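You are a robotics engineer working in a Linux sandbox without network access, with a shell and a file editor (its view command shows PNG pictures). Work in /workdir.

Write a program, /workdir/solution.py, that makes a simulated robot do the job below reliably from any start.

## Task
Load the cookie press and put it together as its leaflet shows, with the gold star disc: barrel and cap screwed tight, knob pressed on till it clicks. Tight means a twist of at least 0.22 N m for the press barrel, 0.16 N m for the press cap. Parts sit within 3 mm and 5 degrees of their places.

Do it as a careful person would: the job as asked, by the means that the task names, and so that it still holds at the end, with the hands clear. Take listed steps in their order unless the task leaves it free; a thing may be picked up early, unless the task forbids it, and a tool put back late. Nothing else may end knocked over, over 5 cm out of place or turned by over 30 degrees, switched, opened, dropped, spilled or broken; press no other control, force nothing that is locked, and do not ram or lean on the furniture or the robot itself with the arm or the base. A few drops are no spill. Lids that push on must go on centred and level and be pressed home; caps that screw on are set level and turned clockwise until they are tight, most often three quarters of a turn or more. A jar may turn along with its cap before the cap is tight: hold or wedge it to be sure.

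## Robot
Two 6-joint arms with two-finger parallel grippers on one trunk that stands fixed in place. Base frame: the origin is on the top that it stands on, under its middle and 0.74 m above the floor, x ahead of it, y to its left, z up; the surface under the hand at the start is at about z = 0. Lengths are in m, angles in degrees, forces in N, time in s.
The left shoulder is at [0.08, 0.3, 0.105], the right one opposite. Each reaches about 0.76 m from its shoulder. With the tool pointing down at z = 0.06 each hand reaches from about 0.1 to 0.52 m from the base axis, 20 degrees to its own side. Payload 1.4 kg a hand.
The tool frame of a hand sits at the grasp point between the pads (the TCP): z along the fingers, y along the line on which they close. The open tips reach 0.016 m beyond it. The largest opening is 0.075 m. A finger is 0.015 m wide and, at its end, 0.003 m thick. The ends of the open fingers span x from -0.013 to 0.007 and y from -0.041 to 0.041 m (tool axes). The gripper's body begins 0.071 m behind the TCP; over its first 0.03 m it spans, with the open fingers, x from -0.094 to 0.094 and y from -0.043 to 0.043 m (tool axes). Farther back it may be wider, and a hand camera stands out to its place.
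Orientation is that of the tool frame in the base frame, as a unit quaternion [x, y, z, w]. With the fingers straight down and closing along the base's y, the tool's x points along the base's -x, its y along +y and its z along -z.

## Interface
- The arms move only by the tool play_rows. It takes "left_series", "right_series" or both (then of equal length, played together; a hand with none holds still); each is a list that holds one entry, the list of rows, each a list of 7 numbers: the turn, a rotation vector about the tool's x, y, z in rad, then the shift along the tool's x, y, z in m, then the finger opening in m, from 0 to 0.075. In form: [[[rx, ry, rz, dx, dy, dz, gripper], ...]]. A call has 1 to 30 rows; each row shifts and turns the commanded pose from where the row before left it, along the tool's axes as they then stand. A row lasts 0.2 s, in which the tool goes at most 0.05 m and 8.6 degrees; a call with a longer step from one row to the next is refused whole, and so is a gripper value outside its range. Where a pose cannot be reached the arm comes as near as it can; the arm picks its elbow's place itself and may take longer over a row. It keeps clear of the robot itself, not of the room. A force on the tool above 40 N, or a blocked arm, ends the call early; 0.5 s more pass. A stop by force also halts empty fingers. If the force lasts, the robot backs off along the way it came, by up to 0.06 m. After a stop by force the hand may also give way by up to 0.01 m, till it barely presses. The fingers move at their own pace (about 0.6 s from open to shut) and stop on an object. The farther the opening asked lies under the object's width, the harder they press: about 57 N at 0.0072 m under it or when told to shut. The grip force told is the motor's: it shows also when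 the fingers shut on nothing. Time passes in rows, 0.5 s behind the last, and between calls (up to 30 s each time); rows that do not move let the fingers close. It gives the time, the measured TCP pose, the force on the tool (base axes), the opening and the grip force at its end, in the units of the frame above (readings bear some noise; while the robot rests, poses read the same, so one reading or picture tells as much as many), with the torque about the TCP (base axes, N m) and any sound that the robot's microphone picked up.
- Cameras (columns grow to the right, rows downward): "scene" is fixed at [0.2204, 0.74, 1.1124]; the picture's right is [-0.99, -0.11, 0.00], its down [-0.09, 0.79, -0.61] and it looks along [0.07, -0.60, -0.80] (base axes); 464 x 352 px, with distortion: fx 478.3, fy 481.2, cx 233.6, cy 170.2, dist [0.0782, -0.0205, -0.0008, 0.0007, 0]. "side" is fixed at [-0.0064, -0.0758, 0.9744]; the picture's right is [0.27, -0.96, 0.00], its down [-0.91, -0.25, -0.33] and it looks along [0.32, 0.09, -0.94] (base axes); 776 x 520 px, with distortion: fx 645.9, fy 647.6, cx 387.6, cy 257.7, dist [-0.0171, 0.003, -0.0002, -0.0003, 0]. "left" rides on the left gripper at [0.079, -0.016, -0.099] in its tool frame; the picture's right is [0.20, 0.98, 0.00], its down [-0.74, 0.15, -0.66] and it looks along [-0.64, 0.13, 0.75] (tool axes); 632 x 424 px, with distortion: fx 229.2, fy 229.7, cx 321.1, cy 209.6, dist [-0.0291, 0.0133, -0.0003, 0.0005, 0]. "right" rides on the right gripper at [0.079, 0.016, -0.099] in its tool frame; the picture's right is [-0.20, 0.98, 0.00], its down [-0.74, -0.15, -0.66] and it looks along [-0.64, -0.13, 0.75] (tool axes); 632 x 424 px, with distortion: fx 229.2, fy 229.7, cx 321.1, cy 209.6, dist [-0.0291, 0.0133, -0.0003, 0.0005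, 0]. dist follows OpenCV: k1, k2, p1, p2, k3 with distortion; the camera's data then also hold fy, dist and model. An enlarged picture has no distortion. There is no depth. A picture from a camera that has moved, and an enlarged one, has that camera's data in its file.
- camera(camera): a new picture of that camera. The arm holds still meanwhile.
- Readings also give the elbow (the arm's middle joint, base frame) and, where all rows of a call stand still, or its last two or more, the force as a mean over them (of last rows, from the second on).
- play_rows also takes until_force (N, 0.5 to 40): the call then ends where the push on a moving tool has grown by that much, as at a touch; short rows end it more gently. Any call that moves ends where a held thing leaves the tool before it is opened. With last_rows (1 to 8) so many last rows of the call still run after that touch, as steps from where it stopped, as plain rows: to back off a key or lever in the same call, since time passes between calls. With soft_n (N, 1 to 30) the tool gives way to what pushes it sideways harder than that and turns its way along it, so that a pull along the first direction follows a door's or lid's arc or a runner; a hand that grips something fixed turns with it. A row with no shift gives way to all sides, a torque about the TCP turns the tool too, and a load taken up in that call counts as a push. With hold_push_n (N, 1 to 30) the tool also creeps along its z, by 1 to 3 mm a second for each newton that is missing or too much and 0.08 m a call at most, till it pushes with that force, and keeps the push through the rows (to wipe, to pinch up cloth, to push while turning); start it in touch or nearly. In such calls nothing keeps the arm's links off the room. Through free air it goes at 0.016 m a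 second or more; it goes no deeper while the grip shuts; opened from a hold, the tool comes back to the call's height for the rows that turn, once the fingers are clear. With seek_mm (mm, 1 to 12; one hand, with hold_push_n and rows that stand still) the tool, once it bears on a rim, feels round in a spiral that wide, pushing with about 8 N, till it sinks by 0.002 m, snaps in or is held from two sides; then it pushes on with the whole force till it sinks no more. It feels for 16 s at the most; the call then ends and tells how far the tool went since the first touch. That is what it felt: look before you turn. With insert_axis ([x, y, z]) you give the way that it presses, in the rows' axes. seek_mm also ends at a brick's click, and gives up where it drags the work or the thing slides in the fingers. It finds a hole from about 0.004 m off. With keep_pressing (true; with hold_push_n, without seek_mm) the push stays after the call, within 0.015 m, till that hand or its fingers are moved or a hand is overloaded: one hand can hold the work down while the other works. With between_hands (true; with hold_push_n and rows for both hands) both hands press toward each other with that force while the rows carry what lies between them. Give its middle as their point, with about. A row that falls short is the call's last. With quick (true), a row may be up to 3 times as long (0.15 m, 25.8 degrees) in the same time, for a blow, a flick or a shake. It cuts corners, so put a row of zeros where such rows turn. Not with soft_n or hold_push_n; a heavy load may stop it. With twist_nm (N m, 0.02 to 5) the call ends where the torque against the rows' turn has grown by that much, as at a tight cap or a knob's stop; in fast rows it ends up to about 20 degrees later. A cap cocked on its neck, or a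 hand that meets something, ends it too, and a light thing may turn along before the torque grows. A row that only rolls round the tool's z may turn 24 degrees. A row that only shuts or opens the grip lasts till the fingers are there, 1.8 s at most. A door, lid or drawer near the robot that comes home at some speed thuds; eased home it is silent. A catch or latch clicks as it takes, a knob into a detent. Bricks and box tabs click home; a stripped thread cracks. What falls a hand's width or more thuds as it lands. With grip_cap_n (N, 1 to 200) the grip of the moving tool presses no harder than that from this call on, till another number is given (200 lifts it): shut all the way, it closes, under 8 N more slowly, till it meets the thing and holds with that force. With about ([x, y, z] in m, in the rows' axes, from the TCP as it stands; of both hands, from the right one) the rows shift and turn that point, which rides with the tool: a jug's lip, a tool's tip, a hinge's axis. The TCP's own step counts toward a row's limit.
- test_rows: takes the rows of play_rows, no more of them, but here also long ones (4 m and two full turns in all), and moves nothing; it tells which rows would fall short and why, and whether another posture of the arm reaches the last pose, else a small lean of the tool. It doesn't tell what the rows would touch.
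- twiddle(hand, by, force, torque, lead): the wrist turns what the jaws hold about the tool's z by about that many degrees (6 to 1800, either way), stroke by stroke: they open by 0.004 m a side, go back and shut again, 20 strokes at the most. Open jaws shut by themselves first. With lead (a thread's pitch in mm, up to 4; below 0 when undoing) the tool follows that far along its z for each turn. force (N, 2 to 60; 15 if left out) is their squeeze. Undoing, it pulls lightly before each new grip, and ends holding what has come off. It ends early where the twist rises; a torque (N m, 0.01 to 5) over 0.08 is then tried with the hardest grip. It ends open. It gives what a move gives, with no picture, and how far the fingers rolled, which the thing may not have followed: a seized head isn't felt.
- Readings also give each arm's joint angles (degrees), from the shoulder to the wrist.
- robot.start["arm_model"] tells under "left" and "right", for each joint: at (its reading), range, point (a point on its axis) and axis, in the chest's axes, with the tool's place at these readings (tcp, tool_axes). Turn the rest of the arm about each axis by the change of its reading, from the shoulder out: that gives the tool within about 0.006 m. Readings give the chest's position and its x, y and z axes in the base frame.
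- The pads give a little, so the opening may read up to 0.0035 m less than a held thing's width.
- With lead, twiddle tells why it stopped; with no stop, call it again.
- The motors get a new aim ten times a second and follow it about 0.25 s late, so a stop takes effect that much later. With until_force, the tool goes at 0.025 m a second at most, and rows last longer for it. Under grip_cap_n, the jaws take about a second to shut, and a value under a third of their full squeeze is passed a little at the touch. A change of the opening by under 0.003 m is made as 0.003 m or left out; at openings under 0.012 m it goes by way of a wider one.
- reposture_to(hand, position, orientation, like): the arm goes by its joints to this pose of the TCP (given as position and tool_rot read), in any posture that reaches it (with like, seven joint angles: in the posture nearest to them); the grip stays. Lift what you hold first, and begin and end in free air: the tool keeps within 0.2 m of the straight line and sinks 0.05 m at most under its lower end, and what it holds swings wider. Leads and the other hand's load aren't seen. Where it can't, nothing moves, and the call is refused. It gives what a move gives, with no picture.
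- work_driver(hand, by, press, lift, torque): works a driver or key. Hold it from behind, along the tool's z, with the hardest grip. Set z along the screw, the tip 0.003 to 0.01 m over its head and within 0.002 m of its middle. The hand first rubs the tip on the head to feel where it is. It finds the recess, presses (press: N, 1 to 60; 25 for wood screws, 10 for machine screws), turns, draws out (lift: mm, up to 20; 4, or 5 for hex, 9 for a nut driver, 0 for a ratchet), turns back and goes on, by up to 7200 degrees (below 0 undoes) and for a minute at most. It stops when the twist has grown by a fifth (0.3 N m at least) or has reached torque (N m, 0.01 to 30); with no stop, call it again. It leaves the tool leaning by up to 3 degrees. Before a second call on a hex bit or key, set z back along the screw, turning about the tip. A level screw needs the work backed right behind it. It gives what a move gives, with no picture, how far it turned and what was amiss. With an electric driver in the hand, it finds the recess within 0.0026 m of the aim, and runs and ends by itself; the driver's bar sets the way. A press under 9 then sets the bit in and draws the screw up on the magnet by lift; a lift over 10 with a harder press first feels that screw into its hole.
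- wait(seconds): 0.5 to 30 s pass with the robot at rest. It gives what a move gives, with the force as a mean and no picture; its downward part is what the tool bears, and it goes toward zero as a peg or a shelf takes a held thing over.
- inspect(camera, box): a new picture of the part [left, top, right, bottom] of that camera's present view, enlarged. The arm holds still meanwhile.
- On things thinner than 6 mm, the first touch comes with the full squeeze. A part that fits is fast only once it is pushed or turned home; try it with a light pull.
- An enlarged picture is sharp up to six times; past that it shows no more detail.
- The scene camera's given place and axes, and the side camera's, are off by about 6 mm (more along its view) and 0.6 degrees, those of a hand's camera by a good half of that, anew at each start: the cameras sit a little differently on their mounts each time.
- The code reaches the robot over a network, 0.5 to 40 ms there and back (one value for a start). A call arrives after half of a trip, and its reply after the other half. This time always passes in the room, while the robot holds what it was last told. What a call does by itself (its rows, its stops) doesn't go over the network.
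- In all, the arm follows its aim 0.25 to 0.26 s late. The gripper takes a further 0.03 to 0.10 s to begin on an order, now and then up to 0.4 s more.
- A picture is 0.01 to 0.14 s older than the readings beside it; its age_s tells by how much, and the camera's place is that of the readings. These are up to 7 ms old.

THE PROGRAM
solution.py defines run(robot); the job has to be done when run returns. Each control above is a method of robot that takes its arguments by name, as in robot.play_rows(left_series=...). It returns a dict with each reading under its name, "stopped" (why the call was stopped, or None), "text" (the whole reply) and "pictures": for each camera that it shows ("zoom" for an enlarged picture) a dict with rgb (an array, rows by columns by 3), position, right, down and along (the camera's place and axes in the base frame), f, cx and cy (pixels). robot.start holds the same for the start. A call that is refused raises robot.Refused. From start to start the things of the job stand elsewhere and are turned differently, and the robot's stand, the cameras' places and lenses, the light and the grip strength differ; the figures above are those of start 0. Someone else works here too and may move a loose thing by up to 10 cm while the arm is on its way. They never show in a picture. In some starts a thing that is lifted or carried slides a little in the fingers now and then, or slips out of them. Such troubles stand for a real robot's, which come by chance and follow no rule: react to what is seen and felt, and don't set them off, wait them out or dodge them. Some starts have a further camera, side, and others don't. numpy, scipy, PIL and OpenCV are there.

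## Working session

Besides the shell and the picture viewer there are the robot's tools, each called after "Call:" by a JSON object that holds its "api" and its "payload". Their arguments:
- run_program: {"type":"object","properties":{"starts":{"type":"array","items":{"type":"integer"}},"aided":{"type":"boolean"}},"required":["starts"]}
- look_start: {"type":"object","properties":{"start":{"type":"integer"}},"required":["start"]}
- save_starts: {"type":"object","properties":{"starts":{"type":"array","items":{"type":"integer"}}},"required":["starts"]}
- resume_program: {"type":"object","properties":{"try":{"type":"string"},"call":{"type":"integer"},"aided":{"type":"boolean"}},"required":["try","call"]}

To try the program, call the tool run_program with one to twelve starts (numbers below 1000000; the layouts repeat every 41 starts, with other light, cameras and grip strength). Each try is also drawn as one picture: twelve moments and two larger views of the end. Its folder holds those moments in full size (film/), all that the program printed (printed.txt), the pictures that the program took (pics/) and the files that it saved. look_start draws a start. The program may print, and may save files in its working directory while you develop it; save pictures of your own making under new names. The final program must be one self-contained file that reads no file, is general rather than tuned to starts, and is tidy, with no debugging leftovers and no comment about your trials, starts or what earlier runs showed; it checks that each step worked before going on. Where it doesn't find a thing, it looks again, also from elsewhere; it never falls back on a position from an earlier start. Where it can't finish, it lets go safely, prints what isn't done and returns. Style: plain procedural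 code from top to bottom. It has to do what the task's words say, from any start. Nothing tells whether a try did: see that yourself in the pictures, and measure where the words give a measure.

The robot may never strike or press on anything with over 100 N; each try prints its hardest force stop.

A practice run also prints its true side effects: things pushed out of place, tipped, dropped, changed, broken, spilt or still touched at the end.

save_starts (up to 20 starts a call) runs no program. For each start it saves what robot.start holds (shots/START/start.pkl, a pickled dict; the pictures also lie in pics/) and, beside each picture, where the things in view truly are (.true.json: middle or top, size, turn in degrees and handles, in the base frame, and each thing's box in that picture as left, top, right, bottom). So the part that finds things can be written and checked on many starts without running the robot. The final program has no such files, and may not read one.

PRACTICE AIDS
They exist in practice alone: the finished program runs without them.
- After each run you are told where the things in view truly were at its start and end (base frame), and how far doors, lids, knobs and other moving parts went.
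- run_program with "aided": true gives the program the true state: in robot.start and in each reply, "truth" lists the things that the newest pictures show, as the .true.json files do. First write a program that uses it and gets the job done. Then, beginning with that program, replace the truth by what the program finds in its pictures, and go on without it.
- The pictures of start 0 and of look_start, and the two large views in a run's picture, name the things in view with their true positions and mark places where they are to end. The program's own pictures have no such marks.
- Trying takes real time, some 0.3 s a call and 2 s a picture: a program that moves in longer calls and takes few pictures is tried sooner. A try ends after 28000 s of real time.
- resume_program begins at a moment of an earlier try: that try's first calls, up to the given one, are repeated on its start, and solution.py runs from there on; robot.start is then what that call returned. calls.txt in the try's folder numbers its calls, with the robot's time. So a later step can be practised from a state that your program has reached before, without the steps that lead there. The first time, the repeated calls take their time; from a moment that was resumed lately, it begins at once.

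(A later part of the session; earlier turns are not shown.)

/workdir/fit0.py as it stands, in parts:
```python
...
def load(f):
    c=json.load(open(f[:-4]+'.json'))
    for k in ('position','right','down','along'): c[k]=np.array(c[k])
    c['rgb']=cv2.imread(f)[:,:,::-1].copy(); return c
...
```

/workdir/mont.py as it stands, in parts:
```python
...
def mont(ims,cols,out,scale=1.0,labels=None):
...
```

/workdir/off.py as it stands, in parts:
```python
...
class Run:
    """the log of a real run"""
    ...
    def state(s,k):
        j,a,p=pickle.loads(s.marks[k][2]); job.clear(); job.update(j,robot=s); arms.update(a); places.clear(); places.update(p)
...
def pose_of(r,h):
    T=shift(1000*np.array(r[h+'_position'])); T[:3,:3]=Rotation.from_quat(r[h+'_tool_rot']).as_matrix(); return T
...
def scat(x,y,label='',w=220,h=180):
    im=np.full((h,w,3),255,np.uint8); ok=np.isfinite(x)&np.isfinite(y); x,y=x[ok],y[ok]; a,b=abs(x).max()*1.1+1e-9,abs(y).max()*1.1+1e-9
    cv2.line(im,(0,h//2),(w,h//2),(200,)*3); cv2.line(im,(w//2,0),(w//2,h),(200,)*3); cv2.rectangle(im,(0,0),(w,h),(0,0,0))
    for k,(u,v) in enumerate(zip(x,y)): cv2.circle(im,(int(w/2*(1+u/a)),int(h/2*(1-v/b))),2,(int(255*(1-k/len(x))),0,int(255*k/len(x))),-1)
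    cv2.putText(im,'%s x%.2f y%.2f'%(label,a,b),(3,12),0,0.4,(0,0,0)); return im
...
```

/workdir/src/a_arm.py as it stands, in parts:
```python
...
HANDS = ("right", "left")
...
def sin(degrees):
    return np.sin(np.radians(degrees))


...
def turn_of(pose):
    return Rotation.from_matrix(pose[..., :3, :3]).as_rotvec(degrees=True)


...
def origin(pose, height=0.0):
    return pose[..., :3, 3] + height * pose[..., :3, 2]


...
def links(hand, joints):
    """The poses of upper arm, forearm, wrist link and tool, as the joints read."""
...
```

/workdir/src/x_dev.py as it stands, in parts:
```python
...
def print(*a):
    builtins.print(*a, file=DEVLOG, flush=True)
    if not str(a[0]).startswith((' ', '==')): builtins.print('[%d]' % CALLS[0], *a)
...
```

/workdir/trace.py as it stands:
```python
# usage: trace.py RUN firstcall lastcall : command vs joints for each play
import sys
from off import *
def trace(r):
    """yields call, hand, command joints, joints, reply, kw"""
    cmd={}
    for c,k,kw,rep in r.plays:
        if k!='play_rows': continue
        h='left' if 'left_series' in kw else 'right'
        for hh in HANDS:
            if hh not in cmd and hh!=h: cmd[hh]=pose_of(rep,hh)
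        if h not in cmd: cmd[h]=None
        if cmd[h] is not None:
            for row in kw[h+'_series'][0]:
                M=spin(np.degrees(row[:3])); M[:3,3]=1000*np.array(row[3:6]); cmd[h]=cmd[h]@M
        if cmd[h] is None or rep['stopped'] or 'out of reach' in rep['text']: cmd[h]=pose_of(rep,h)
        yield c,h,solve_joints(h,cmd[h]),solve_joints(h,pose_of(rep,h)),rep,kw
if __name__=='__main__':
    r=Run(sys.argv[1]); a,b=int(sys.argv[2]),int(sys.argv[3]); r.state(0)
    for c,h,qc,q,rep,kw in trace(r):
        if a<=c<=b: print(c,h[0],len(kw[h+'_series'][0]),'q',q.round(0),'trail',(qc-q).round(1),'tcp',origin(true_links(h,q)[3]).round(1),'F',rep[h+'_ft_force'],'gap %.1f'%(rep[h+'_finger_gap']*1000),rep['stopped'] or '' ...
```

```bash
cd /workdir; cat > lag1.py <<'EOF'
from trace import *
ims=[]
for d in sys.argv[1:]:
    r=Run(d); r.state(0)
    D={h:[] for h in HANDS}; last={}
    for c,h,qc,q,rep,kw in trace(r):
        if h in last and len(kw[h+'_series'][0])>=3 and abs(qc-q).max()<2.5 and abs(qc-q).max()>0:
            D[h].append(np.r_[q,qc-q,qc-last[h]])
        last[h]=qc
    for h in HANDS:
        A=np.array(D[h]); q,t,dq=A[:,:6],A[:,6:12],A[:,12:]
        print(d,h,len(A))
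        for j in range(6):
            F=np.c_[np.ones(len(A)),np.tanh(dq[:,j]),sin(q[:,1]),sin(q[:,1]+q[:,2]-13.8),sin(q[:,1:4].sum(1))]
            w=np.linalg.lstsq(F,t[:,j],rcond=None)[0]; print('  J',j+1,w,'mean %.2f sd %.2f res %.2f'%(t[:,j].mean(),t[:,j].std(),(t[:,j]-F@w).std()))
        ims+=[scat(t[:,2],t[:,3],'t3 t4'),scat(t[:,2],t[:,1],'t3 t2'),scat(q[:,2]-100,t[:,2],'q3 t3'),scat(np.clip(dq[:,2],-20,20),t[:,2],'dq3 t3'),scat(np.clip(dq[:,3],-20,20),t[:,3],'dq4 t4'),scat(np.clip(dq[:,1],-20,20),t[:,1],'dq2 t2')]
mont(ims,6,'my/m.png')
EOF
python3 lag1.py 035_start0 035_start1
```

```text
035_start0 right 107
  J 1 [ 2.68  0.09 -0.18 -2.69  0.18] mean 0.11 sd 0.25 res 0.22
  J 2 [ 0.46  0.19  0.18 -0.03 -0.86] mean 0.11 sd 0.49 res 0.43
  J 3 [-3.59  0.23 -0.59  3.45  0.19] mean -0.19 sd 0.77 res 0.71
  J 4 [ 3.06  0.19  0.68 -3.03 -0.04] mean 0.13 sd 0.59 res 0.55
  J 5 [ 2.72  0.13 -0.32 -2.71 -0.02] mean 0.04 sd 0.37 res 0.34
  J 6 [ 3.32  0.18 -0.17 -3.56  0.55] mean 0.05 sd 0.30 res 0.21
035_start0 left 95
  J 1 [ 3.71  0.2  -0.14 -3.85  0.65] mean 0.17 sd 0.36 res 0.27
  J 2 [ 1.75  0.21  0.12 -1.62 -0.53] mean -0.09 sd 0.42 res 0.36
  J 3 [-0.11  0.2   0.3   0.15  0.57] mean 0.37 sd 0.56 res 0.52
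  J 4 [-2.07  0.16 -0.18  2.1  -0.45] mean -0.29 sd 0.49 res 0.45
  J 5 [ 2.76  0.13 -0.43 -2.99  0.66] mean 0.04 sd 0.34 res 0.23
  J 6 [-1.12  0.2  -0.13  1.03  0.45] mean 0.06 sd 0.30 res 0.25
035_start1 right 15
  J 1 [ 2.45 -0.09 -0.78 -2.59 -0.76] mean -0.20 sd 0.29 res 0.19
  J 2 [ 5.9   0.37 -0.34 -5.57  0.32] mean 0.41 sd 0.47 res 0.27
  J 3 [-2.87  0.3  -1.56  1.99  0.92] mean -0.83 sd 0.62 res 0.36
  J 4 [ 2.98  0.23  0.58 -2.38 -0.78] mean 0.60 sd 0.39 res 0.24
  J 5 [ 5.08  0.15 -0.48 -5.34 -0.67] mean -0.25 sd 0.31 res 0.22
  J 6 [-0.79  0.16 -0.66  0.8   0.37] mean 0.02 sd 0.40 res 0.34
035_start1 left 17
  J 1 [ 0.5   0.15 -0.4  -0.39 -0.17] mean 0.03 sd 0.26 res 0.19
  J 2 [ 4.51  0.24 -0.35 -4.51 -0.19] mean 0.01 sd 0.33 res 0.18
  J 3 [-5.45  0.18 -0.14  5.39  0.11] mean -0.17 sd 0.39 res 0.33
  J 4 [ 3.06  0.3   0.28 -3.13  0.1 ] mean 0.09 sd 0.42 res 0.28
  J 5 [ 1.39  0.27  0.2  -1.29 -0.32] mean 0.12 sd 0.20 res 0.11
  J 6 [ 4.18  0.39 -0.59 -4.26  0.35] mean 0.11 sd 0.34 res 0.19
```

View /workdir/my/m.png

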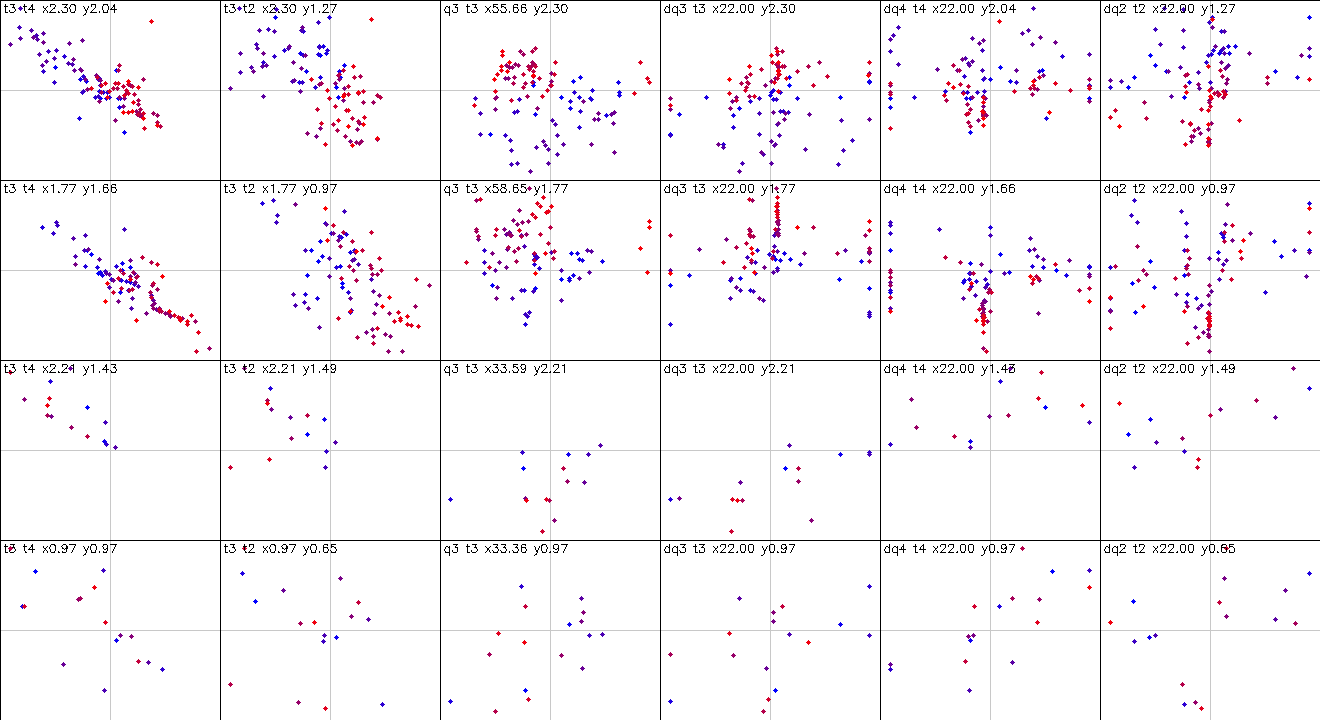

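```bash
cd /workdir; cat > lag2.py <<'EOF'
from trace import *
def sjac(h,q):
    T=links(h,q)[3]; N=links(h,q+1e-3*np.eye(6))[3]@inv(T)
    return np.c_[origin(N),turn_of(N)].T/1e-3
for d in sys.argv[1:]:
    r=Run(d); r.state(0)
    S={h:[[]] for h in HANDS}; last={}
    for c,h,qc,q,rep,kw in trace(r):
        if rep['stopped']: S[h].append([])
        elif h in last and abs(qc-last[h]).max()>2 and abs(qc-q).max()<2.5 and abs(rep[h+'_ft_force'][2])<7:
            S[h][-1].append((c,q,qc-q,qc-last[h]))
        last[h]=qc
    for h in HANDS:
        for s in S[h]:
            if len(s)<6: continue
            A=np.vstack([np.c_[inv(sjac(h,q)),np.diag(np.tanh(dq/0.5))] for c,q,t,dq in s]); b=np.concatenate([t for c,q,t,dq in s])
            w=np.linalg.lstsq(A,b,rcond=None)[0]; res=(b-A@w).reshape(-1,6)
            print(d,h,s[0][0],s[-1][0],len(s),'E',w[:6],'fric',w[6:],'rms before',np.sqrt((b.reshape(-1,6)**2).mean(0)),'after',res.std(0),'mean',res.mean(0))
EOF
python3 lag2.py 035_start0 035_start1 035_start2
```

```text
035_start0 right 2 601 50 E [1.38 0.47 2.08 0.06 0.02 0.22] fric [0.13 0.1  0.16 0.16 0.08 0.17] rms before [0.31 0.52 1.08 0.77 0.39 0.34] after [0.16 0.28 0.59 0.49 0.36 0.18] mean [-0.   -0.04  0.05  0.09  0.02  0.08]
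035_start0 right 609 1147 44 E [-0.95  0.14 -0.22 -0.02 -0.   -0.01] fric [0.11 0.2  0.23 0.13 0.12 0.17] rms before [0.26 0.37 0.44 0.35 0.29 0.29] after [0.18 0.23 0.33 0.31 0.25 0.22] mean [-0.   -0.01  0.02 -0.02  0.   -0.01]
035_start0 left 4 444 30 E [-0.13 -1.04  0.12  0.    0.05  0.04] fric [0.24 0.06 0.08 0.03 0.1  0.23] rms before [0.29 0.36 0.44 0.41 0.29 0.34] after [0.2  0.31 0.4  0.4  0.29 0.25] mean [-0.    0.06  0.03  0.03 -0.02  0.05]
035_start0 left 449 483 7 E [ 1.35 -0.88  1.06 -0.24 -0.13  0.07] fric [0.11 0.27 0.31 0.3  0.38 0.37] rms before [0.19 0.32 0.44 0.42 0.36 0.22] after [0.12 0.19 0.31 0.27 0.17 0.1 ] mean [ 0.    0.01 -0.04 -0.05  0.04  0.08]
035_start0 left 487 1148 43 E [ 2.25  1.13 -1.8   0.08 -0.11  0.22] fric [0.22 0.27 0.04 0.09 0.09 0.14] rms before [0.51 0.4  0.58 0.49 0.4  0.31] after [0.31 0.28 0.43 0.37 0.3  0.26] mean [ 0.    0.06  0.02  0.02  0.06 -0.05]
035_start1 right 2 254 15 E [ 1.72  1.89  3.13  0.13  0.28 -0.17] fric [0.08 0.36 0.39 0.28 0.17 0.1 ] rms before [0.35 0.62 1.04 0.71 0.4  0.4 ] after [0.23 0.3  0.47 0.22 0.16 0.18] mean [ 0.   -0.03  0.02  0.07 -0.03  0.01]
035_start1 left 4 183 16 E [-0.25 -0.27  1.53 -0.16  0.05 -0.11] fric [0.19 0.25 0.2  0.28 0.19 0.26] rms before [0.27 0.32 0.45 0.44 0.23 0.35] after [0.19 0.21 0.35 0.32 0.12 0.2 ] mean [-0.    0.02  0.   -0.01 -0.07 -0.03]
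035_start2 right 2 197 10 E [0.71 0.76 1.52 0.23 0.06 0.16] fric [0.21 0.09 0.27 0.13 0.28 0.16] rms before [0.23 0.46 0.52 0.27 0.39 0.42] after [0.12 0.24 0.25 0.15 0.16 0.22] mean [-0.    0.1   0.03 -0.06  0.03 -0.05]
035_start2 left 4 181 16 E [ 0.15 -0.61  0.23 -0.05 -0.09 -0.06] fric [0.14 0.15 0.23 0.2  0.1  0.19] rms before [0.21 0.25 0.34 0.28 0.22 0.27] after [0.11 0.2  0.19 0.18 0.19 0.23] mean [-0.    0.05 -0.02 -0.02 -0.02 -0.01]
```

```bash
cd /workdir; python3 - <<'EOF'
s=open('trace.py').read()
s=s.replace("    cmd={}\n","    st=pickle.load(open('/workdir/shots/%d/start.pkl'%r.n,'rb')); cmd={h:pose_of(st,h) for h in HANDS}\n")
open('trace.py','w').write(s)
EOF
cat > lag3.py <<'EOF'
from trace import *
r=Run(sys.argv[1]); r.state(0); H=sys.argv[2]; last={}
for c,h,qc,q,rep,kw in trace(r):
    if h==H and rep['stopped']: print('stop')
    if h==H and h in last and abs(qc-last[h]).max()>4 and abs(qc-q).max()<3 and abs(rep[h+'_ft_force'][2])<7:
        fr=0.25*np.tanh((qc-last[h])/0.5); A,B=links(h,qc-fr)[3],links(h,q)[3]
        print(c,len(kw[h+'_series'][0]),'t %.0f'%rep['time'],q.round().astype(int),'trail-f',(qc-fr-q).round(1),'d',(origin(A)-origin(B)).round(1),'rot',turn_of(A@inv(B)).round(1),'F',rep[h+'_ft_force'],rep[h+'_wrist_torque'])
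    last[h]=qc
EOF
python3 lag3.py 035_start0 right | head -75
```

```text
2 7 t 3 [-30  -5  92  83   0   0] trail-f [ 0.4 -0.1  0.1  0.1 -0.3  0.2] d [ 0.7  2.5 -0.1] rot [ 0.3 -0.1  0.3] F [0.5, 1.2, 0.6] [-0.02, 0.0, -0.05]
14 12 t 16 [ 41 -17 106  79 -11  42] trail-f [-0.   0.4 -0.2 -0.1  0.3 -0.1] d [ 1.8  0.4 -0.4] rot [-0.2 -0.2 -0. ] F [3.3, -0.5, 2.0] [0.04, -0.05, 0.03]
29 6 t 24 [ 52  10  70  81 -10  69] trail-f [-0.1  0.4 -0.6  0.1 -0.1 -0.1] d [1.9 1.2 0.5] rot [ 0.1 -0.1 -0. ] F [-2.3, -4.7, -4.8] [-0.02, 0.02, 0.05]
45 6 t 33 [ 45   6  92  56 -35 100] trail-f [ 0.2 -0.2  0.1 -0.1 -0.  -0.2] d [-1.5  0.2  0.5] rot [ 0.1 -0.2  0.3] F [1.2, 2.3, 0.7] [-0.05, -0.02, 0.01]
57 29 t 44 [ 61  -9 112  83  44 -79] trail-f [-0.4  0.3  0.1 -0.3  0.  -0.2] d [ 1.5 -0.7 -1.2] rot [-0.1  0.1 -0.3] F [2.1, 3.0, 1.4] [0.1, 0.02, -0.06]
68 5 t 49 [ 36 -20 116  80  45 -96] trail-f [-0.2  0.3  0.2 -0.6  0.2 -0.1] d [ 1.8 -0.1 -1.1] rot [-0.1 -0.2 -0.2] F [0.8, 1.5, 1.4] [0.03, 0.01, -0.01]
77 4 t 54 [  7  -7 110  83  40 -99] trail-f [-0.1 -0.4 -0.1 -0.2  0.1 -0.2] d [ 0.1 -0.7  1.8] rot [-0.1 -0.4  0.1] F [0.7, 1.9, -0.1] [-0.03, -0.03, 0.0]
92 19 t 67 [-30  -5  92  83   0   0] trail-f [ 0.3 -0.1 -0.2  0.1  0.1 -0. ] d [0.4 0.8 1. ] rot [-0.1 -0.1  0.3] F [2.3, -0.4, 0.0] [-0.04, 0.04, 0.01]
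176 10 t 146 [ 22 -14 135  23  17  16] trail-f [ 0.1  0.2  0.1 -0.3  0.3  0.4] d [ 0.4  0.3 -0.8] rot [ 0.  -0.1 -0.3] F [1.4, 1.2, 1.3] [0.01, 0.04, 0.07]
180 4 t 150 [ 21 -10 135  18  16  15] trail-f [ 0.3 -0.1 -0.  -0.1  0.2  0.2] d [0.3 1.2 0.8] rot [ 0.1 -0.2 -0. ] F [-1.0, -0.3, 0.1] [0.0, 0.03, -0.03]
182 6 t 152 [ 20  -5 135  12  15  14] trail-f [ 0.2  0.  -0.   0.1  0.2  0.3] d [-0.3  0.6 -0.3] rot [ 0.   0.  -0.2] F [-1.1, -0.4, 1.0] [-0.02, 0.05, -0.07]
186 5 t 157 [ 20  -8 128  24  15  14] trail-f [ 0.   0.  -0.2 -1.   0.3  0.2] d [4.9 1.1 3.4] rot [ 0.3 -1.3 -0.3] F [-0.8, -1.1, -1.6] [-0.02, 0.02, 0.01]
189 19 t 162 [ 17   9 115  66  50 -81] trail-f [ 0.3 -0.4  0.2 -0.2  1.1  0. ] d [0.8 0.4 3.7] rot [-0.9 -0.7  0.5] F [-2.5, -0.5, -1.8] [0.07, -0.05, -0.01]
192 8 t 166 [ 17  12 120  58  50 -81] trail-f [ 0.2  0.1 -0.3  0.1  1.3  0. ] d [ 2.4 -0.2  4.4] rot [-1.1 -0.5  0.4] F [1.0, 0.5, -1.1] [0.04, 0.03, 0.0]
202 5 t 176 [ 24  13 115  69  50 -71] trail-f [-0.2  0.  -0.6  0.5 -0.1 -0.3] d [ 1.2 -0.4  1.7] rot [ 0.1  0.2 -0. ] F [-0.3, -2.0, -0.7] [-0.01, -0.02, 0.04]
204 18 t 181 [-15  -8 110  55   0  -3] trail-f [ 0.3 -0.1  0.1 -0.   0.2  0.1] d [-0.2  1.2 -0.4] rot [-0.1  0.1  0.1] F [3.2, 0.0, 1.0] [-0.06, 0.07, 0.01]
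208 4 t 184 [-15  -6 112  50   0  -3] trail-f [ 0.3 -0.  -0.1  0.1  0.3  0.3] d [0.5 1.  0.8] rot [-0.1 -0.1 -0.1] F [-1.3, -0.4, 1.1] [0.0, 0.05, 0.03]
211 6 t 187 [-15  -4 116  45   0  -2] trail-f [ 0.5  0.2 -0.6  0.4  0.7  0.3] d [1.4 0.8 1.8] rot [-0.5  0.2 -0. ] F [0.1, -0.2, 1.2] [0.03, 0.04, 0.01]
215 5 t 192 [-14  -4 107  55   1  -2] trail-f [ 0.4  0.3 -1.   0.1  0.3  0.2] d [4.1 0.4 3.9] rot [-0.4 -0.6  0.1] F [-0.3, 0.3, -2.8] [-0.03, -0.01, -0.04]
218 22 t 198 [45 19 77 61 -3 -7] trail-f [-0.2 -0.1 -0.7 -0.2  0.5  0.2] d [4.1 0.5 4.7] rot [ 0.5 -1.  -0.6] F [-2.6, -3.7, -4.1] [0.03, 0.01, -0.08]
251 7 t 227 [50 32 63 84 23 82] trail-f [ 0.3  0.5  0.3  0.4 -0.6 -0.2] d [-4.5  0.6 -5.1] rot [-0.6  1.3  0.5] F [-3.0, -4.5, -3.0] [0.11, -0.08, -0.03]
258 26 t 239 [ 43  21  80  61 -18 -47] trail-f [-0.1  0.8 -1.3  0.9 -0.1 -0.4] d [1.5 0.9 0.7] rot [-0.2  0.2  0.3] F [-1.5, -1.8, 0.0] [-0.03, -0.02, -0.05]
275 7 t 259 [50 31 65 81 25 78] trail-f [ 0.2  1.1 -0.6  1.  -0.8 -0.6] d [-4.1  0.8 -4.9] rot [-0.8  1.7  0.8] F [-1.3, -1.6, 0.6] [0.05, -0.04, -0.03]
283 26 t 271 [ 43  21  80  62 -19 -51] trail-f [ 0.1  1.1 -1.9  1.5  0.5  0.1] d [1.6 0.8 1.3] rot [-0.8  0.2 -0.1] F [-1.2, 0.5, 0.4] [-0.04, -0.01, -0.05]
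301 7 t 292 [50 31 65 82 23 79] trail-f [ 0.3  0.8 -0.1  0.6 -0.5 -0.3] d [-3.9  0.8 -5.1] rot [-0.7  1.3  0.6] F [0.0, -0.4, 0.4] [0.03, -0.01, 0.03]
308 26 t 304 [ 43  21  81  61 -19 -50] trail-f [ 0.   0.6 -1.6  1.3  0.3 -0.2] d [ 1.4 -0.1  3.1] rot [-0.4 -0.1  0.1] F [-6.2, -3.8, -3.2] [0.0, -0.05, -0.04]
321 5 t 314 [ 42  18  84  63 -20 -51] trail-f [ 0.2  0.2 -1.4  1.4  0.1  0.1] d [-0.9  0.4  5. ] rot [-0.2  0.1  0. ] F [0.4, 0.4, -1.8] [0.02, 0.0, -0.02]
327 10 t 320 [ 51   1 101  42  12  14] trail-f [-0.4  0.1 -0.9  0.7 -0.1 -0.3] d [ 2.1 -1.3  3.4] rot [-0.1 -0.1 -0.1] F [0.2, -1.8, -0.8] [0.02, 0.02, 0.05]
332 6 t 326 [ 50   3 103  38  12  14] trail-f [-0.1  0.1 -1.   0.7 -0.1 -0.3] d [1.3 0.1 4.2] rot [ 0.  -0.1  0.2] F [1.1, 2.1, 2.0] [-0.03, 0.01, -0.06]
336 6 t 329 [ 49   6 104  33  11  13] trail-f [-0.2  0.3 -1.2  0.8 -0.  -0.1] d [2.2 0.9 4.2] rot [ 0.  -0.1 -0.1] F [-0.5, 0.0, 1.6] [-0.02, -0.02, -0.03]
341 5 t 334 [ 51   0 104  40  11  14] trail-f [-0.5  0.3 -1.2  1.  -0.2 -0.4] d [ 3.1 -1.5  4. ] rot [-0.1  0.  -0.1] F [0.1, 0.1, -0.3] [0.0, -0.04, 0.01]
344 18 t 339 [-30  -6  93  82   0   0] trail-f [ 0.2  0.8 -1.   0.4 -0.   0.2] d [ 2.8 -0.1  1.5] rot [0.2 0.1 0. ] F [-0.3, 0.5, -2.3] [0.0, -0.04, 0.02]
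527 18 t 547 [31 20 99 30 -4 -8] trail-f [-0.3  0.  -1.6  1.3 -0.   0.1] d [3.6 0.  7.2] rot [ 0.2 -0.2 -0.3] F [-2.2, -1.8, 1.1] [-0.03, 0.0, -0.08]
541 5 t 559 [ 31  16 107  27  -4  -8] trail-f [ 0.2 -0.2 -1.5  0.9  0.2  0.3] d [3.4 2.9 8.1] rot [ 0.3 -0.6 -0.2] F [4.3, 2.4, -0.5] [0.0, -0.03, -0.01]
543 2 t 561 [ 29  20  98  31 -10 -18] trail-f [ 0.2  0.  -1.6  1.1 -0.   0.1] d [2.6 3.1 7.5] rot [ 0.3 -0.4  0.1] F [-5.8, -2.1, -2.0] [0.03, -0.1, -0.09]
548 1 t 565 [ 29  21  98  32 -10 -19] trail-f [ 0.1 -0.2 -0.8  0.6 -0.2  0.1] d [0.7 1.9 5.4] rot [ 0.4 -0.2  0.1] F [1.7, 1.5, 1.3] [-0.01, 0.03, -0.07]
554 5 t 570 [ 29  24  98  29 -10 -19] trail-f [-0.1 -0.2 -1.5  0.7 -0.3  0.3] d [4.3 3.  9.3] rot [ 0.8 -0.7 -0.2] F [-0.6, -0.6, -0.4] [0.0, 0.03, -0.01]
563 5 t 580 [ 30  25  90  35  -9 -18] trail-f [ 0.1 -0.1 -1.7  0.7 -0.2  0. ] d [4.1 3.8 9.1] rot [ 0.7 -0.8  0.1] F [-5.2, -3.5, -2.3] [0.1, -0.06, 0.04]
573 20 t 591 [-12  -5 124  35   8  12] trail-f [ 0.2  0.1 -0.8  0.1 -0.3  0.1] d [4.7 1.4 4.1] rot [ 0.2 -0.8  0.3] F [3.5, -0.2, 1.7] [0.0, 0.08, -0.03]
577 9 t 595 [-12  -2 131  25   9  13] trail-f [ 0.1 -0.6 -0.7  0.6 -0.3  0.3] d [3.  0.7 5.9] rot [ 0.2 -0.8 -0.1] F [0.8, -1.0, -0.8] [0.01, 0.05, 0.01]
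589 5 t 606 [-11 -10 133  30   9  13] trail-f [ 0.1  0.2 -1.2  0.8 -0.3  0.2] d [3.4 0.7 4.6] rot [ 0.3 -0.3 -0. ] F [1.0, -0.2, -1.4] [0.02, -0.08, 0.0]
592 8 t 610 [-21  -2 121  44 -16 -46] trail-f [ 0.1 -0.  -1.   0.7 -0.5  0.2] d [2.6 1.2 4.7] rot [ 0.4 -0.4  0.1] F [-1.7, 1.0, -0.7] [-0.02, -0.02, -0.03]
597 5 t 614 [-20   0 123  39 -17 -46] trail-f [ 0.1 -0.2 -0.9  0.8 -0.5  0.2] d [1.9 1.5 4.6] rot [ 0.4 -0.3  0. ] F [-2.9, 1.5, 0.3] [0.02, -0.02, 0.04]
601 6 t 617 [-19   4 125  34 -16 -44] trail-f [ 0.  -0.2 -0.7  0.6 -0.4  0.3] d [2.4 0.8 4.3] rot [ 0.4 -0.4 -0.1] F [-3.3, 0.1, -0.8] [0.05, -0.03, 0.03]
stop
609 5 t 625 [-19   1 117  44 -16 -44] trail-f [-0.  -0.4 -0.   0.1 -0.1 -0.1] d [0.2 0.1 2.2] rot [-0.  -0.4  0.1] F [-0.8, 1.4, -1.8] [0.0, -0.03, -0.03]
611 25 t 631 [45 18 72 65 -3 -8] trail-f [-0.3  0.2 -0.3 -0.  -0.2 -0.1] d [ 1.9 -0.3 -0.2] rot [ 0.1  0.1 -0.1] F [0.6, -0.8, -0.1] [-0.01, 0.03, 0.03]
630 5 t 644 [45 16 73 67 -3 -8] trail-f [ 0.1 -0.3  0.1 -0.   0.2  0.1] d [-0.4 -0.3  1.6] rot [ 0.1 -0.3 -0.1] F [-0.6, -0.8, -2.0] [0.02, -0.03, -0.03]
633 12 t 648 [  1  13 101  36  -1  -3] trail-f [ 0.1 -0.5  0.2  0.4 -0.2 -0.1] d [-2.2  0.9  1.6] rot [0.1 0.1 0.2] F [3.6, 0.1, 0.9] [0.01, 0.08, 0.02]
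645 5 t 660 [ 1 17 94 39 -1 -4] trail-f [-0.  -0.4 -0.2 -0.2  0.2 -0.1] d [ 2.  -0.6  4.3] rot [-0.1 -0.8 -0.1] F [-0.4, -0.1, -2.1] [0.01, -0.05, -0.02]
648 19 t 665 [44 13 72 63 -4 -7] trail-f [-0.1  0.3  0.  -0.5  0.5  0.2] d [ 3.2  0.4 -1.6] rot [-0.1 -0.3 -0.5] F [1.8, 2.3, 0.6] [0.04, 0.03, -0.01]
675 5 t 686 [44  9 82 59 -4 -8] trail-f [ 0.2 -0.4  0.6 -0.4  0.   0.2] d [-1.5  0.3 -0.1] rot [ 0.2 -0.1  0. ] F [-0.1, 0.4, -1.0] [0.04, -0.05, 0.0]
678 16 t 690 [-30  -5  91  83   0   0] trail-f [ 0.   0.1  0.4 -0.  -0.  -0.3] d [-1.1  0.4 -2.2] rot [0.2 0.5 0.3] F [2.5, 0.1, 1.8] [-0.02, -0.01, 0.04]
863 16 t 906 [47  6 89 54  3  3] trail-f [ 0.1 -0.2  0.1  0.2 -0.2 -0.3] d [-1.8 -0.   0.2] rot [-0.1  0.1  0.5] F [-2.4, -2.5, -2.8] [-0.04, 0.03, -0.03]
867 6 t 910 [47  8 91 50  3  3] trail-f [ 0.1 -0.3  0.3 -0.1 -0.1  0.1] d [-1.7  0.1 -0.1] rot [0.1 0.1 0.1] F [0.2, 0.9, 0.7] [-0.03, 0.01, 0.0]
881 10 t 927 [50 14 87 53 15 27] trail-f [ 0.1  0.5  0.4  0.7 -0.3  0.1] d [-3.8 -2.3 -6.3] rot [-1.   1.2  0.2] F [-0.5, -2.7, 0.4] [0.12, 0.0, 0.05]
891 5 t 936 [52 12 82 63 15 28] trail-f [-0.  -0.3  0.4 -0.2  0.1  0.1] d [-0.1 -0.9  0.1] rot [ 0.1 -0.2 -0.1] F [0.8, -1.4, -1.5] [0.03, 0.0, 0.05]
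893 3 t 938 [48  6 89 54  3  5] trail-f [ 0.4 -0.2  0.3  0.   0.3  0.1] d [-2.2  0.1 -0.8] rot [-0.3 -0.1  0.2] F [1.1, 1.6, 1.6] [-0.03, 0.01, -0.05]
897 6 t 942 [48  7 91 50  3  4] trail-f [ 0.3 -0.3  0.7 -0.5 -0.  -0.1] d [-1.9  0.5 -1.5] rot [ 0.1 -0.1  0.3] F [0.1, -0.6, 1.5] [-0.06, 0.07, -0.01]
906 10 t 955 [49 11 91 49 10 16] trail-f [ 0.2  0.5  0.4  0.8 -0.1  0.2] d [-4.5 -2.3 -6.8] rot [-1.2  1.2  0.1] F [-0.6, -0.7, -0.4] [0.01, -0.03, 0.03]
916 5 t 964 [51  8 86 58 10 17] trail-f [-0.1 -0.2  0.3 -0.2  0.   0. ] d [ 0.2 -0.8 -0. ] rot [ 0.1 -0.1 -0.1] F [0.4, 0.4, -0.9] [0.03, 0.01, 0.04]
918 17 t 969 [-30  -5  92  83   0   1] trail-f [-0.1 -0.2  0.2 -0.2 -0.1 -0.3] d [-0.4 -0.2 -0.4] rot [-0.  -0.1  0.2] F [0.3, -0.2, 0.4] [-0.03, -0.01, 0.0]
948 25 t 1013 [58  6 90 55 26 38] trail-f [-0.5 -0.1  0.8  0.2 -0.1 -0.2] d [ 0.7 -4.9 -4.3] rot [-0.8  0.5 -0.4] F [2.4, 3.4, 2.6] [-0.03, 0.08, 0.1]
953 5 t 1017 [56  8 92 51 26 37] trail-f [ 0.  -0.3  0.3 -0.3 -0.3 -0.3] d [-0.8  0.2  0.1] rot [0.2 0.  0.4] F [-0.5, -1.3, 0.0] [-0.04, 0.02, -0.02]
956 6 t 1020 [54  9 95 46 25 35] trail-f [0.4 0.  0.  0.3 0.3 0.3] d [-2.3  0.4 -0.7] rot [-0.3  0.1  0. ] F [0.5, 0.6, 0.6] [-0.03, 0.01, -0.03]
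962 10 t 1031 [55 15 87 57 30 50] trail-f [ 0.1  0.3  0.6  0.4 -0.7 -0. ] d [-4.2 -1.5 -6.4] rot [-0.7  1.3  0.3] F [-3.9, -5.0, -0.3] [0.15, -0.11, -0.02]
971 5 t 1038 [59 14 81 67 30 53] trail-f [ 0.  -0.  -0.   0.  -0.   0.2] d [-0.3  0.3  0.2] rot [ 0.1  0.  -0.1] F [1.7, 1.4, -0.5] [0.03, -0.01, 0.03]
972 20 t 1043 [-30  -5  92  83   0   0] trail-f [-0.  -0.   0.1 -0.3 -0.   0.2] d [ 0.7 -0.2 -0.3] rot [-0.  -0.2 -0.3] F [3.9, -0.4, 3.4] [-0.01, 0.12, -0.05]
1039 16 t 1112 [ 31  -5 101  43 -37 -37] trail-f [ 0.2 -0.3 -0.1  0.4  0.4 -0. ] d [-1.4 -0.5  1.3] rot [-0.3 -0.2 -0. ] F [0.6, -0.1, 2.6] [-0.09, 0.08, -0.04]
1043 6 t 1116 [ 35  -3 102  38 -35 -34] trail-f [ 0.  -0.3  0.1  0.2  0.1 -0.1] d [-1.1 -0.8  0.6] rot [-0.1 -0.1  0. ] F [1.4, -0.6, 1.2] [-0.01, 0.05, 0.04]
1048 6 t 1120 [ 37  -1 103  34 -34 -33] trail-f [ 0.1 -0.3  0.5 -0.3  0.1  0.3] d [-1.1 -0.6 -1.3] rot [-0.   0.2 -0.2] F [1.3, 0.2, 0.3] [-0.02, 0.05, 0.02]
1055 5 t 1127 [ 37   0  99  38 -34 -33] trail-f [ 0.3 -0.3  0.2 -0.3  0.2  0.3] d [-1.7  1.2  0.7] rot [ 0.1 -0.1 -0. ] F [-1.2, 0.0, -1.2] [0.05, -0.04, 0.01]
1076 5 t 1145 [ 32  -4  96  46 -36 -37] trail-f [ 0.2 -0.2  0.1 -0.2  0.1  0.2] d [-1.   0.7  1.1] rot [ 0.1 -0.1 -0. ] F [-0.8, 1.2, -2.2] [0.0, -0.07, -0.05]
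1077 8 t 1148 [ 31 -25 146  26 -32 -40] trail-f [ 0.7 -0.1  0.5 -0.6  0.3  0.8] d [-2.3  1.8 -1.4] rot [0.1 0.2 0. ] F [2.9, 1.6, 1.5] [-0.02, 0.02, -0.02]
1081 6 t 1152 [ 34 -23 149  16 -31 -37] trail-f [ 0.2 -0.3  0.1  0.1  0.1  0.3] d [-0.9  0.1  0.6] rot [ 0.   0.  -0.1] F [1.2, 1.5, 2.0] [-0.06, 0.01, -0.02]
```

```bash
cd /workdir; python3 lag3.py 035_start0 left | awk '$1>340 && $1<860' | cut -c1-140; python3 trace.py 035_start0 340 860 | grep " l " | awk '{print}' | grep -E "F \[[^]]*, (1[0-9]|2[0-9])\.[0-9]\]" | cut -c1-130 | awk 'NR%3==0'
```

```text
346 18 t 344 [-45   6  92  50   6   0] trail-f [ 0.1 -0.6  0.3 -0.1 -0.1  0.1] d [-0.1  1.7  2. ] rot [-0.2 -0.3  0.1] F [-3.1, 3.7, -3.1] [
353 5 t 351 [-45  11  94  43   6   0] trail-f [-0.3  0.1 -0.2  0.1 -0.4 -0.2] d [-0.7 -1.1  0.3] rot [ 0.1 -0.1  0.1] F [-0.4, 0.7, 0.5] [0.
363 7 t 365 [-39  31  65  82  34  87] trail-f [-0.2  0.4  0.7 -0.1 -0.8 -0.3] d [-1.6  2.2 -6.6] rot [1.4 0.4 0. ] F [6.7, -3.4, 3.7] [0.25,
370 26 t 377 [-51  16  88  52 -18 -46] trail-f [ 0.   0.9 -1.1  0.9  0.  -0.1] d [ 0.8 -0.6 -1.5] rot [0.5 0.5 0.1] F [-3.1, 5.1, -2.3] [-0.
384 7 t 395 [-39  31  65  83  35  88] trail-f [-0.1  0.7  0.3 -0.1 -0.8 -0.7] d [ 0.4  2.1 -6.7] rot [1.4 0.4 0.5] F [4.5, -3.4, 3.2] [0.21,
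391 26 t 406 [-51  16  89  51 -18 -45] trail-f [-0.2  0.7 -1.   1.1 -0.2 -0.4] d [-0.7 -0.9 -0.7] rot [0.6 0.4 0.2] F [-0.3, 1.3, -0.2] [-0.
410 7 t 427 [-39  32  65  82  36  87] trail-f [-0.1  0.5  0.5  0.1 -0.7 -0.1] d [-0.7  2.4 -6.6] rot [ 1.3  0.4 -0. ] F [0.6, -1.2, 0.7] [0.
419 26 t 440 [-51  17  87  52 -18 -46] trail-f [-0.1  0.7 -1.   1.1  0.  -0.2] d [-0.8 -0.7 -0.3] rot [0.5 0.5 0. ] F [-2.7, 3.5, -2.0] [-0.
427 13 t 453 [-48  13  94  43  -6 -23] trail-f [-0.4  0.8  0.6  1.   0.3  0.1] d [ -6.9   2.3 -10.4] rot [ 1.6  1.7 -0.6] F [0.8, -3.2, 3.9]
436 5 t 461 [-49   9  91  51  -7 -24] trail-f [-0.1 -0.2 -0.1  0.1 -0.  -0.2] d [-0.7 -0.4  1.6] rot [-0.2 -0.1  0.1] F [-0.2, -0.4, -0.7] [
437 13 t 464 [-2 25 85 51  5 -3] trail-f [-0.3 -0.1 -0.1  0.6  0.2 -0.3] d [-2.2 -2.7  0.8] rot [-0.2  0.5 -0.1] F [-3.2, 0.2, 0.1] [0.03, 0
449 5 t 476 [-2 29 80 53  6 -3] trail-f [ 0.1 -0.1 -0.3  0.   0.1  0.1] d [1.5 0.5 2.5] rot [-0.1 -0.4  0. ] F [3.5, 0.3, -0.6] [0.02, -0.04
452 19 t 481 [-45   1 101  34   6  -1] trail-f [ 0.4 -0.2  0.1 -0.5  0.5  0.2] d [1.7 0.2 1.8] rot [-0.6 -0.2 -0.2] F [0.8, -1.0, 1.4] [0.03
472 5 t 495 [-46  -5 106  35   5  -2] trail-f [ 0.  -0.  -0.3  0.3  0.1  0.1] d [-0.1  0.   1.7] rot [-0.1 -0.  -0.1] F [-0.1, -0.1, -0.7] [
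475 10 t 498 [ -9  -4 120  38   4  -2] trail-f [ 0.  -0.1  0.1 -0.3  0.2 -0. ] d [ 0.5 -0.6  0.3] rot [-0.3 -0.3 -0. ] F [2.3, -0.2, 1.6] [0
483 6 t 505 [ -8   3 122  30   4  -2] trail-f [ 0.2 -0.2  0.1 -0.3  0.4  0.2] d [0.8 0.3 0.6] rot [-0.3 -0.3 -0.1] F [-0.1, -0.2, 1.1] [0.02
487 5 t 511 [ -8   1 116  39   4  -2] trail-f [-0.1 -0.4  0.1 -0.  -0.1 -0. ] d [-0.2 -0.6  1.6] rot [ 0.  -0.3 -0.1] F [-1.0, -0.4, -2.3] [
489 16 t 515 [-46  19  71  64   5  -1] trail-f [ 0.1 -0.3  0.2 -0.3 -0.4  0. ] d [1.8 1.4 1.2] rot [-0.  -0.6  0.3] F [2.5, -1.9, 0.7] [-0.0
523 5 t 538 [-46  17  72  67   5   0] trail-f [-0.1 -0.2 -0.1  0.1  0.   0. ] d [-0.8 -0.   1.5] rot [-0.1 -0.1 -0.1] F [-1.7, 1.0, -2.9] [-
526 19 t 543 [30 -5 92 83  0  0] trail-f [ 0.1 -0.1  0.1 -0.1  0.1 -0.1] d [-0.  -0.  -0.1] rot [-0.1 -0.1  0.2] F [-2.0, -1.7, -2.6] [-0.01
680 30 t 698 [-52  25  77  27   2 -20] trail-f [ 0.3 -0.1  0.7  0.  -0.2  0.5] d [ 1.7  4.1 -4.4] rot [ 0.8 -0.1  0.1] F [-2.2, 2.7, -3.4] [
681 4 t 700 [-58  33  77  37   3  -5] trail-f [ 0.5  0.1  0.3 -0.4 -0.1  0.2] d [ 4.2  2.1 -2.3] rot [ 0.1 -0.2  0.3] F [-2.8, 3.9, -1.9] [-
686 6 t 704 [-58  38  73  37   3  -5] trail-f [ 0.2  0.1  0.4 -0.4  0.  -0.3] d [ 1.5  1.3 -2.4] rot [0.  0.2 0.5] F [-1.4, 1.4, -0.4] [0.01
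697 6 t 715 [-58  42  62  44   3  -5] trail-f [-0.2 -0.4  0.8 -1.  -0.1 -0. ] d [-0.7 -1.6  0.4] rot [-0.5 -0.4 -0.1] F [-4.6, 6.9, -4.1] [-
699 16 t 719 [-46  15  69  64   6   0] trail-f [-0.1 -0.2  0.1 -0.4 -0.7 -0.5] d [1.4 0.1 1.3] rot [-0.1 -0.5  0.8] F [3.8, -4.6, 3.8] [0.04
739 7 t 754 [-40  31  61  84  33  81] trail-f [ 0.1 -0.1  1.6 -0.7 -0.7 -0.3] d [-0.   3.7 -6.8] rot [1.1 0.3 0.4] F [-4.8, 3.3, -3.6] [-0.0
747 26 t 766 [-52  19  79  61 -20 -52] trail-f [ 0.2  0.2  0.4 -0.  -0.3  0.1] d [ 1.3  2.9 -3.6] rot [0.7 0.1 0.3] F [-2.8, 4.1, -2.7] [-0.
768 7 t 789 [-40  31  61  85  33  82] trail-f [ 0.3  0.2  1.  -0.3 -0.6 -0.2] d [ 0.9  4.2 -6.4] rot [1.2 0.4 0.5] F [-5.6, 4.2, 0.6] [-0.14
776 26 t 801 [-52  18  81  59 -20 -50] trail-f [ 0.3  0.2  0.1  0.2 -0.1 -0.1] d [ 1.4  2.6 -2.5] rot [0.4 0.3 0.4] F [-1.5, 2.9, -1.2] [-0.
796 7 t 823 [-40  31  61  85  32  84] trail-f [ 0.4  0.4  1.1 -0.8 -0.1 -0.2] d [ 2.1  2.1 -7.2] rot [0.6 0.5 0.6] F [0.1, 1.2, -1.0] [-0.1,
805 26 t 835 [-52  17  82  58 -19 -49] trail-f [ 0.5  0.5 -0.1  0.2  0.1  0.2] d [ 2.4  2.8 -3.4] rot [0.6 0.5 0.3] F [-0.7, 2.1, -1.6] [-0.
825 7 t 858 [-40  31  62  85  33  85] trail-f [ 0.1  0.3  0.9 -0.3 -0.7 -0.2] d [ 0.6  3.2 -6.6] rot [1.2 0.3 0.3] F [0.2, 0.3, 0.3] [-0.13,
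832 26 t 868 [-52  17  83  57 -19 -48] trail-f [ 0.5  0.1  0.2  0.1 -0.   0.4] d [ 2.2  3.6 -2. ] rot [0.5 0.2 0.2] F [-0.9, 2.1, -1.2] [-0.
849 9 t 887 [-42  16  85  56  24  37] trail-f [ 0.3  0.3  0.9  0.4 -0.3  0.5] d [-1.2  5.3 -7.4] rot [ 1.2  0.7 -0. ] F [-2.4, 2.6, 0.3] [-0
859 5 t 897 [-40  15  78  65  24  39] trail-f [ 0.3 -0.5  0.7 -0.4  0.1  0.3] d [ 0.4  2.  -0.2] rot [-0.2 -0.2 -0. ] F [-0.6, 0.4, -2.0] [-
360 l 4 q [-40.  21.  80.  63.  30.  57.] trail [-0.1  4.9  3.1  4.3 -3.7  0.6] tcp [345.   -0.2 121.1] F [-2.1, 1.6, 15.2] gap 46
377 l 16 q [-50.  14.  92.  47. -12. -31.] trail [-0.2  4.5  4.3  7.   2.5  1. ] tcp [340.   -3.7 119.6] F [0.3, -1.7, 15.9] gap 4
380 l 4 q [-43.  13.  94.  45.  16.  19.] trail [ 0.   4.8  3.8  8.  -1.4  0.4] tcp [342.   -1.1 119.1] F [-2.2, 0.5, 14.1] gap 47
383 l 4 q [-39.  32.  65.  82.  34.  88.] trail [ 0.1  4.6  2.9 -0.  -4.3 -0.7] tcp [348.   -2.6 119.5] F [-5.6, 2.7, 13.3] gap 47
400 l 2 q [-47.  12.  95.  42.  -1. -11.] trail [-0.3  4.4  4.5  8.3  1.7  1.8] tcp [342.6  -1.6 118.6] F [-0.4, -1.3, 17.4] gap 4
403 l 2 q [-43.  13.  94.  44.  16.  19.] trail [-0.1  4.6  3.9  8.9 -1.1  1.6] tcp [345.5  -3.  118.4] F [-3.2, 0.7, 13.1] gap 46
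406 l 2 q [-40.  20.  84.  58.  30.  51.] trail [ 0.   4.9  3.1  6.2 -4.   1.5] tcp [346.3  -4.8 118.9] F [-1.8, -2.4, 16.0] gap 4
409 l 2 q [-39.  32.  65.  82.  35.  87.] trail [-0.1  4.6  3.   0.8 -5.5  1.1] tcp [348.9  -5.9 119.5] F [-3.3, -0.7, 14.9] gap 4
734 l 18 q [-44.  13.  88.  49.  13.  13.] trail [ 0.1  4.5  4.5  7.5 -0.8  0.8] tcp [339.   -4.4 140. ] F [0.6, 0.0, 16.7] gap 55
737 l 4 q [-40.  27.  68.  76.  32.  69.] trail [ 0.2  4.3  4.2  1.8 -3.2  0.6] tcp [345.1  -4.3 140.2] F [-2.8, 2.1, 15.3] gap 55
760 l 2 q [-50.  13.  88.  50.  -9. -26.] trail [-0.1  4.4  4.5  7.2  2.1  0.9] tcp [335.6  -6.3 141.3] F [1.0, -2.3, 17.5] gap 55
763 l 4 q [-44.  12.  89.  49.  13.  14.] trail [ 0.2  4.6  4.3  7.7 -0.3  0.8] tcp [338.   -3.3 140.8] F [-0.3, 0.8, 14.8] gap 55
766 l 4 q [-40.  22.  75.  68.  30.  58.] trail [ 0.4  4.4  4.2  3.3 -2.3  0.3] tcp [343.4  -2.7 141.3] F [-2.6, 2.4, 14.2] gap 55
788 l 2 q [-49.  13.  89.  50.  -8. -25.] trail [-0.1  4.3  4.7  6.9  1.9  1.1] tcp [335.7  -5.8 137.2] F [-1.7, 1.1, 14.1] gap 55
791 l 2 q [-45.  12.  90.  47.   9.   6.] trail [ 0.   4.3  4.8  7.4 -0.1  0.6] tcp [337.7  -3.1 137. ] F [-2.1, 1.7, 15.4] gap 55
794 l 4 q [-40.  22.  75.  68.  30.  59.] trail [ 0.1  4.5  4.   3.4 -2.7  0.4] tcp [344.3  -2.1 137.4] F [-1.6, 2.1, 15.2] gap 55
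816 l 2 q [-49.  12.  90.  49.  -7. -24.] trail [-0.   4.3  4.6  6.9  1.8  1.2] tcp [333.3  -4.4 135.8] F [-1.4, 3.0, 14.5] gap 55
819 l 2 q [-45.  11.  91.  47.   9.   7.] trail [-0.   4.5  4.4  7.6 -0.2  0.8] tcp [335.7  -1.5 135.8] F [1.3, -0.3, 17.4] gap 55
822 l 2 q [-41.  19.  81.  62.  28.  49.] trail [ 0.1  4.7  3.6  4.8 -2.4  0.8] tcp [340.6  -0.5 136. ] F [2.3, -0.9, 18.0] gap 55
841 l 16 q [-51.  14.  89.  51. -12. -33.] trail [0.1 4.4 4.4 6.6 2.7 1.2] tcp [332.9  -5.9 134.3] F [1.8, -0.4, 16.9] gap 55.9  
844 l 2 q [-47.  11.  92.  46.   4.  -3.] trail [0.2 4.4 4.6 7.8 0.8 1.1] tcp [334.3  -2.8 133.7] F [0.8, -0.5, 16.1] gap 55.9  
847 l 2 q [-43.  14.  89.  51.  19.  27.] trail [ 0.4  4.7  4.   7.  -0.7  1.9] tcp [337.2  -1.2 133.5] F [-1.2, 0.5, 14.9] gap 55
```

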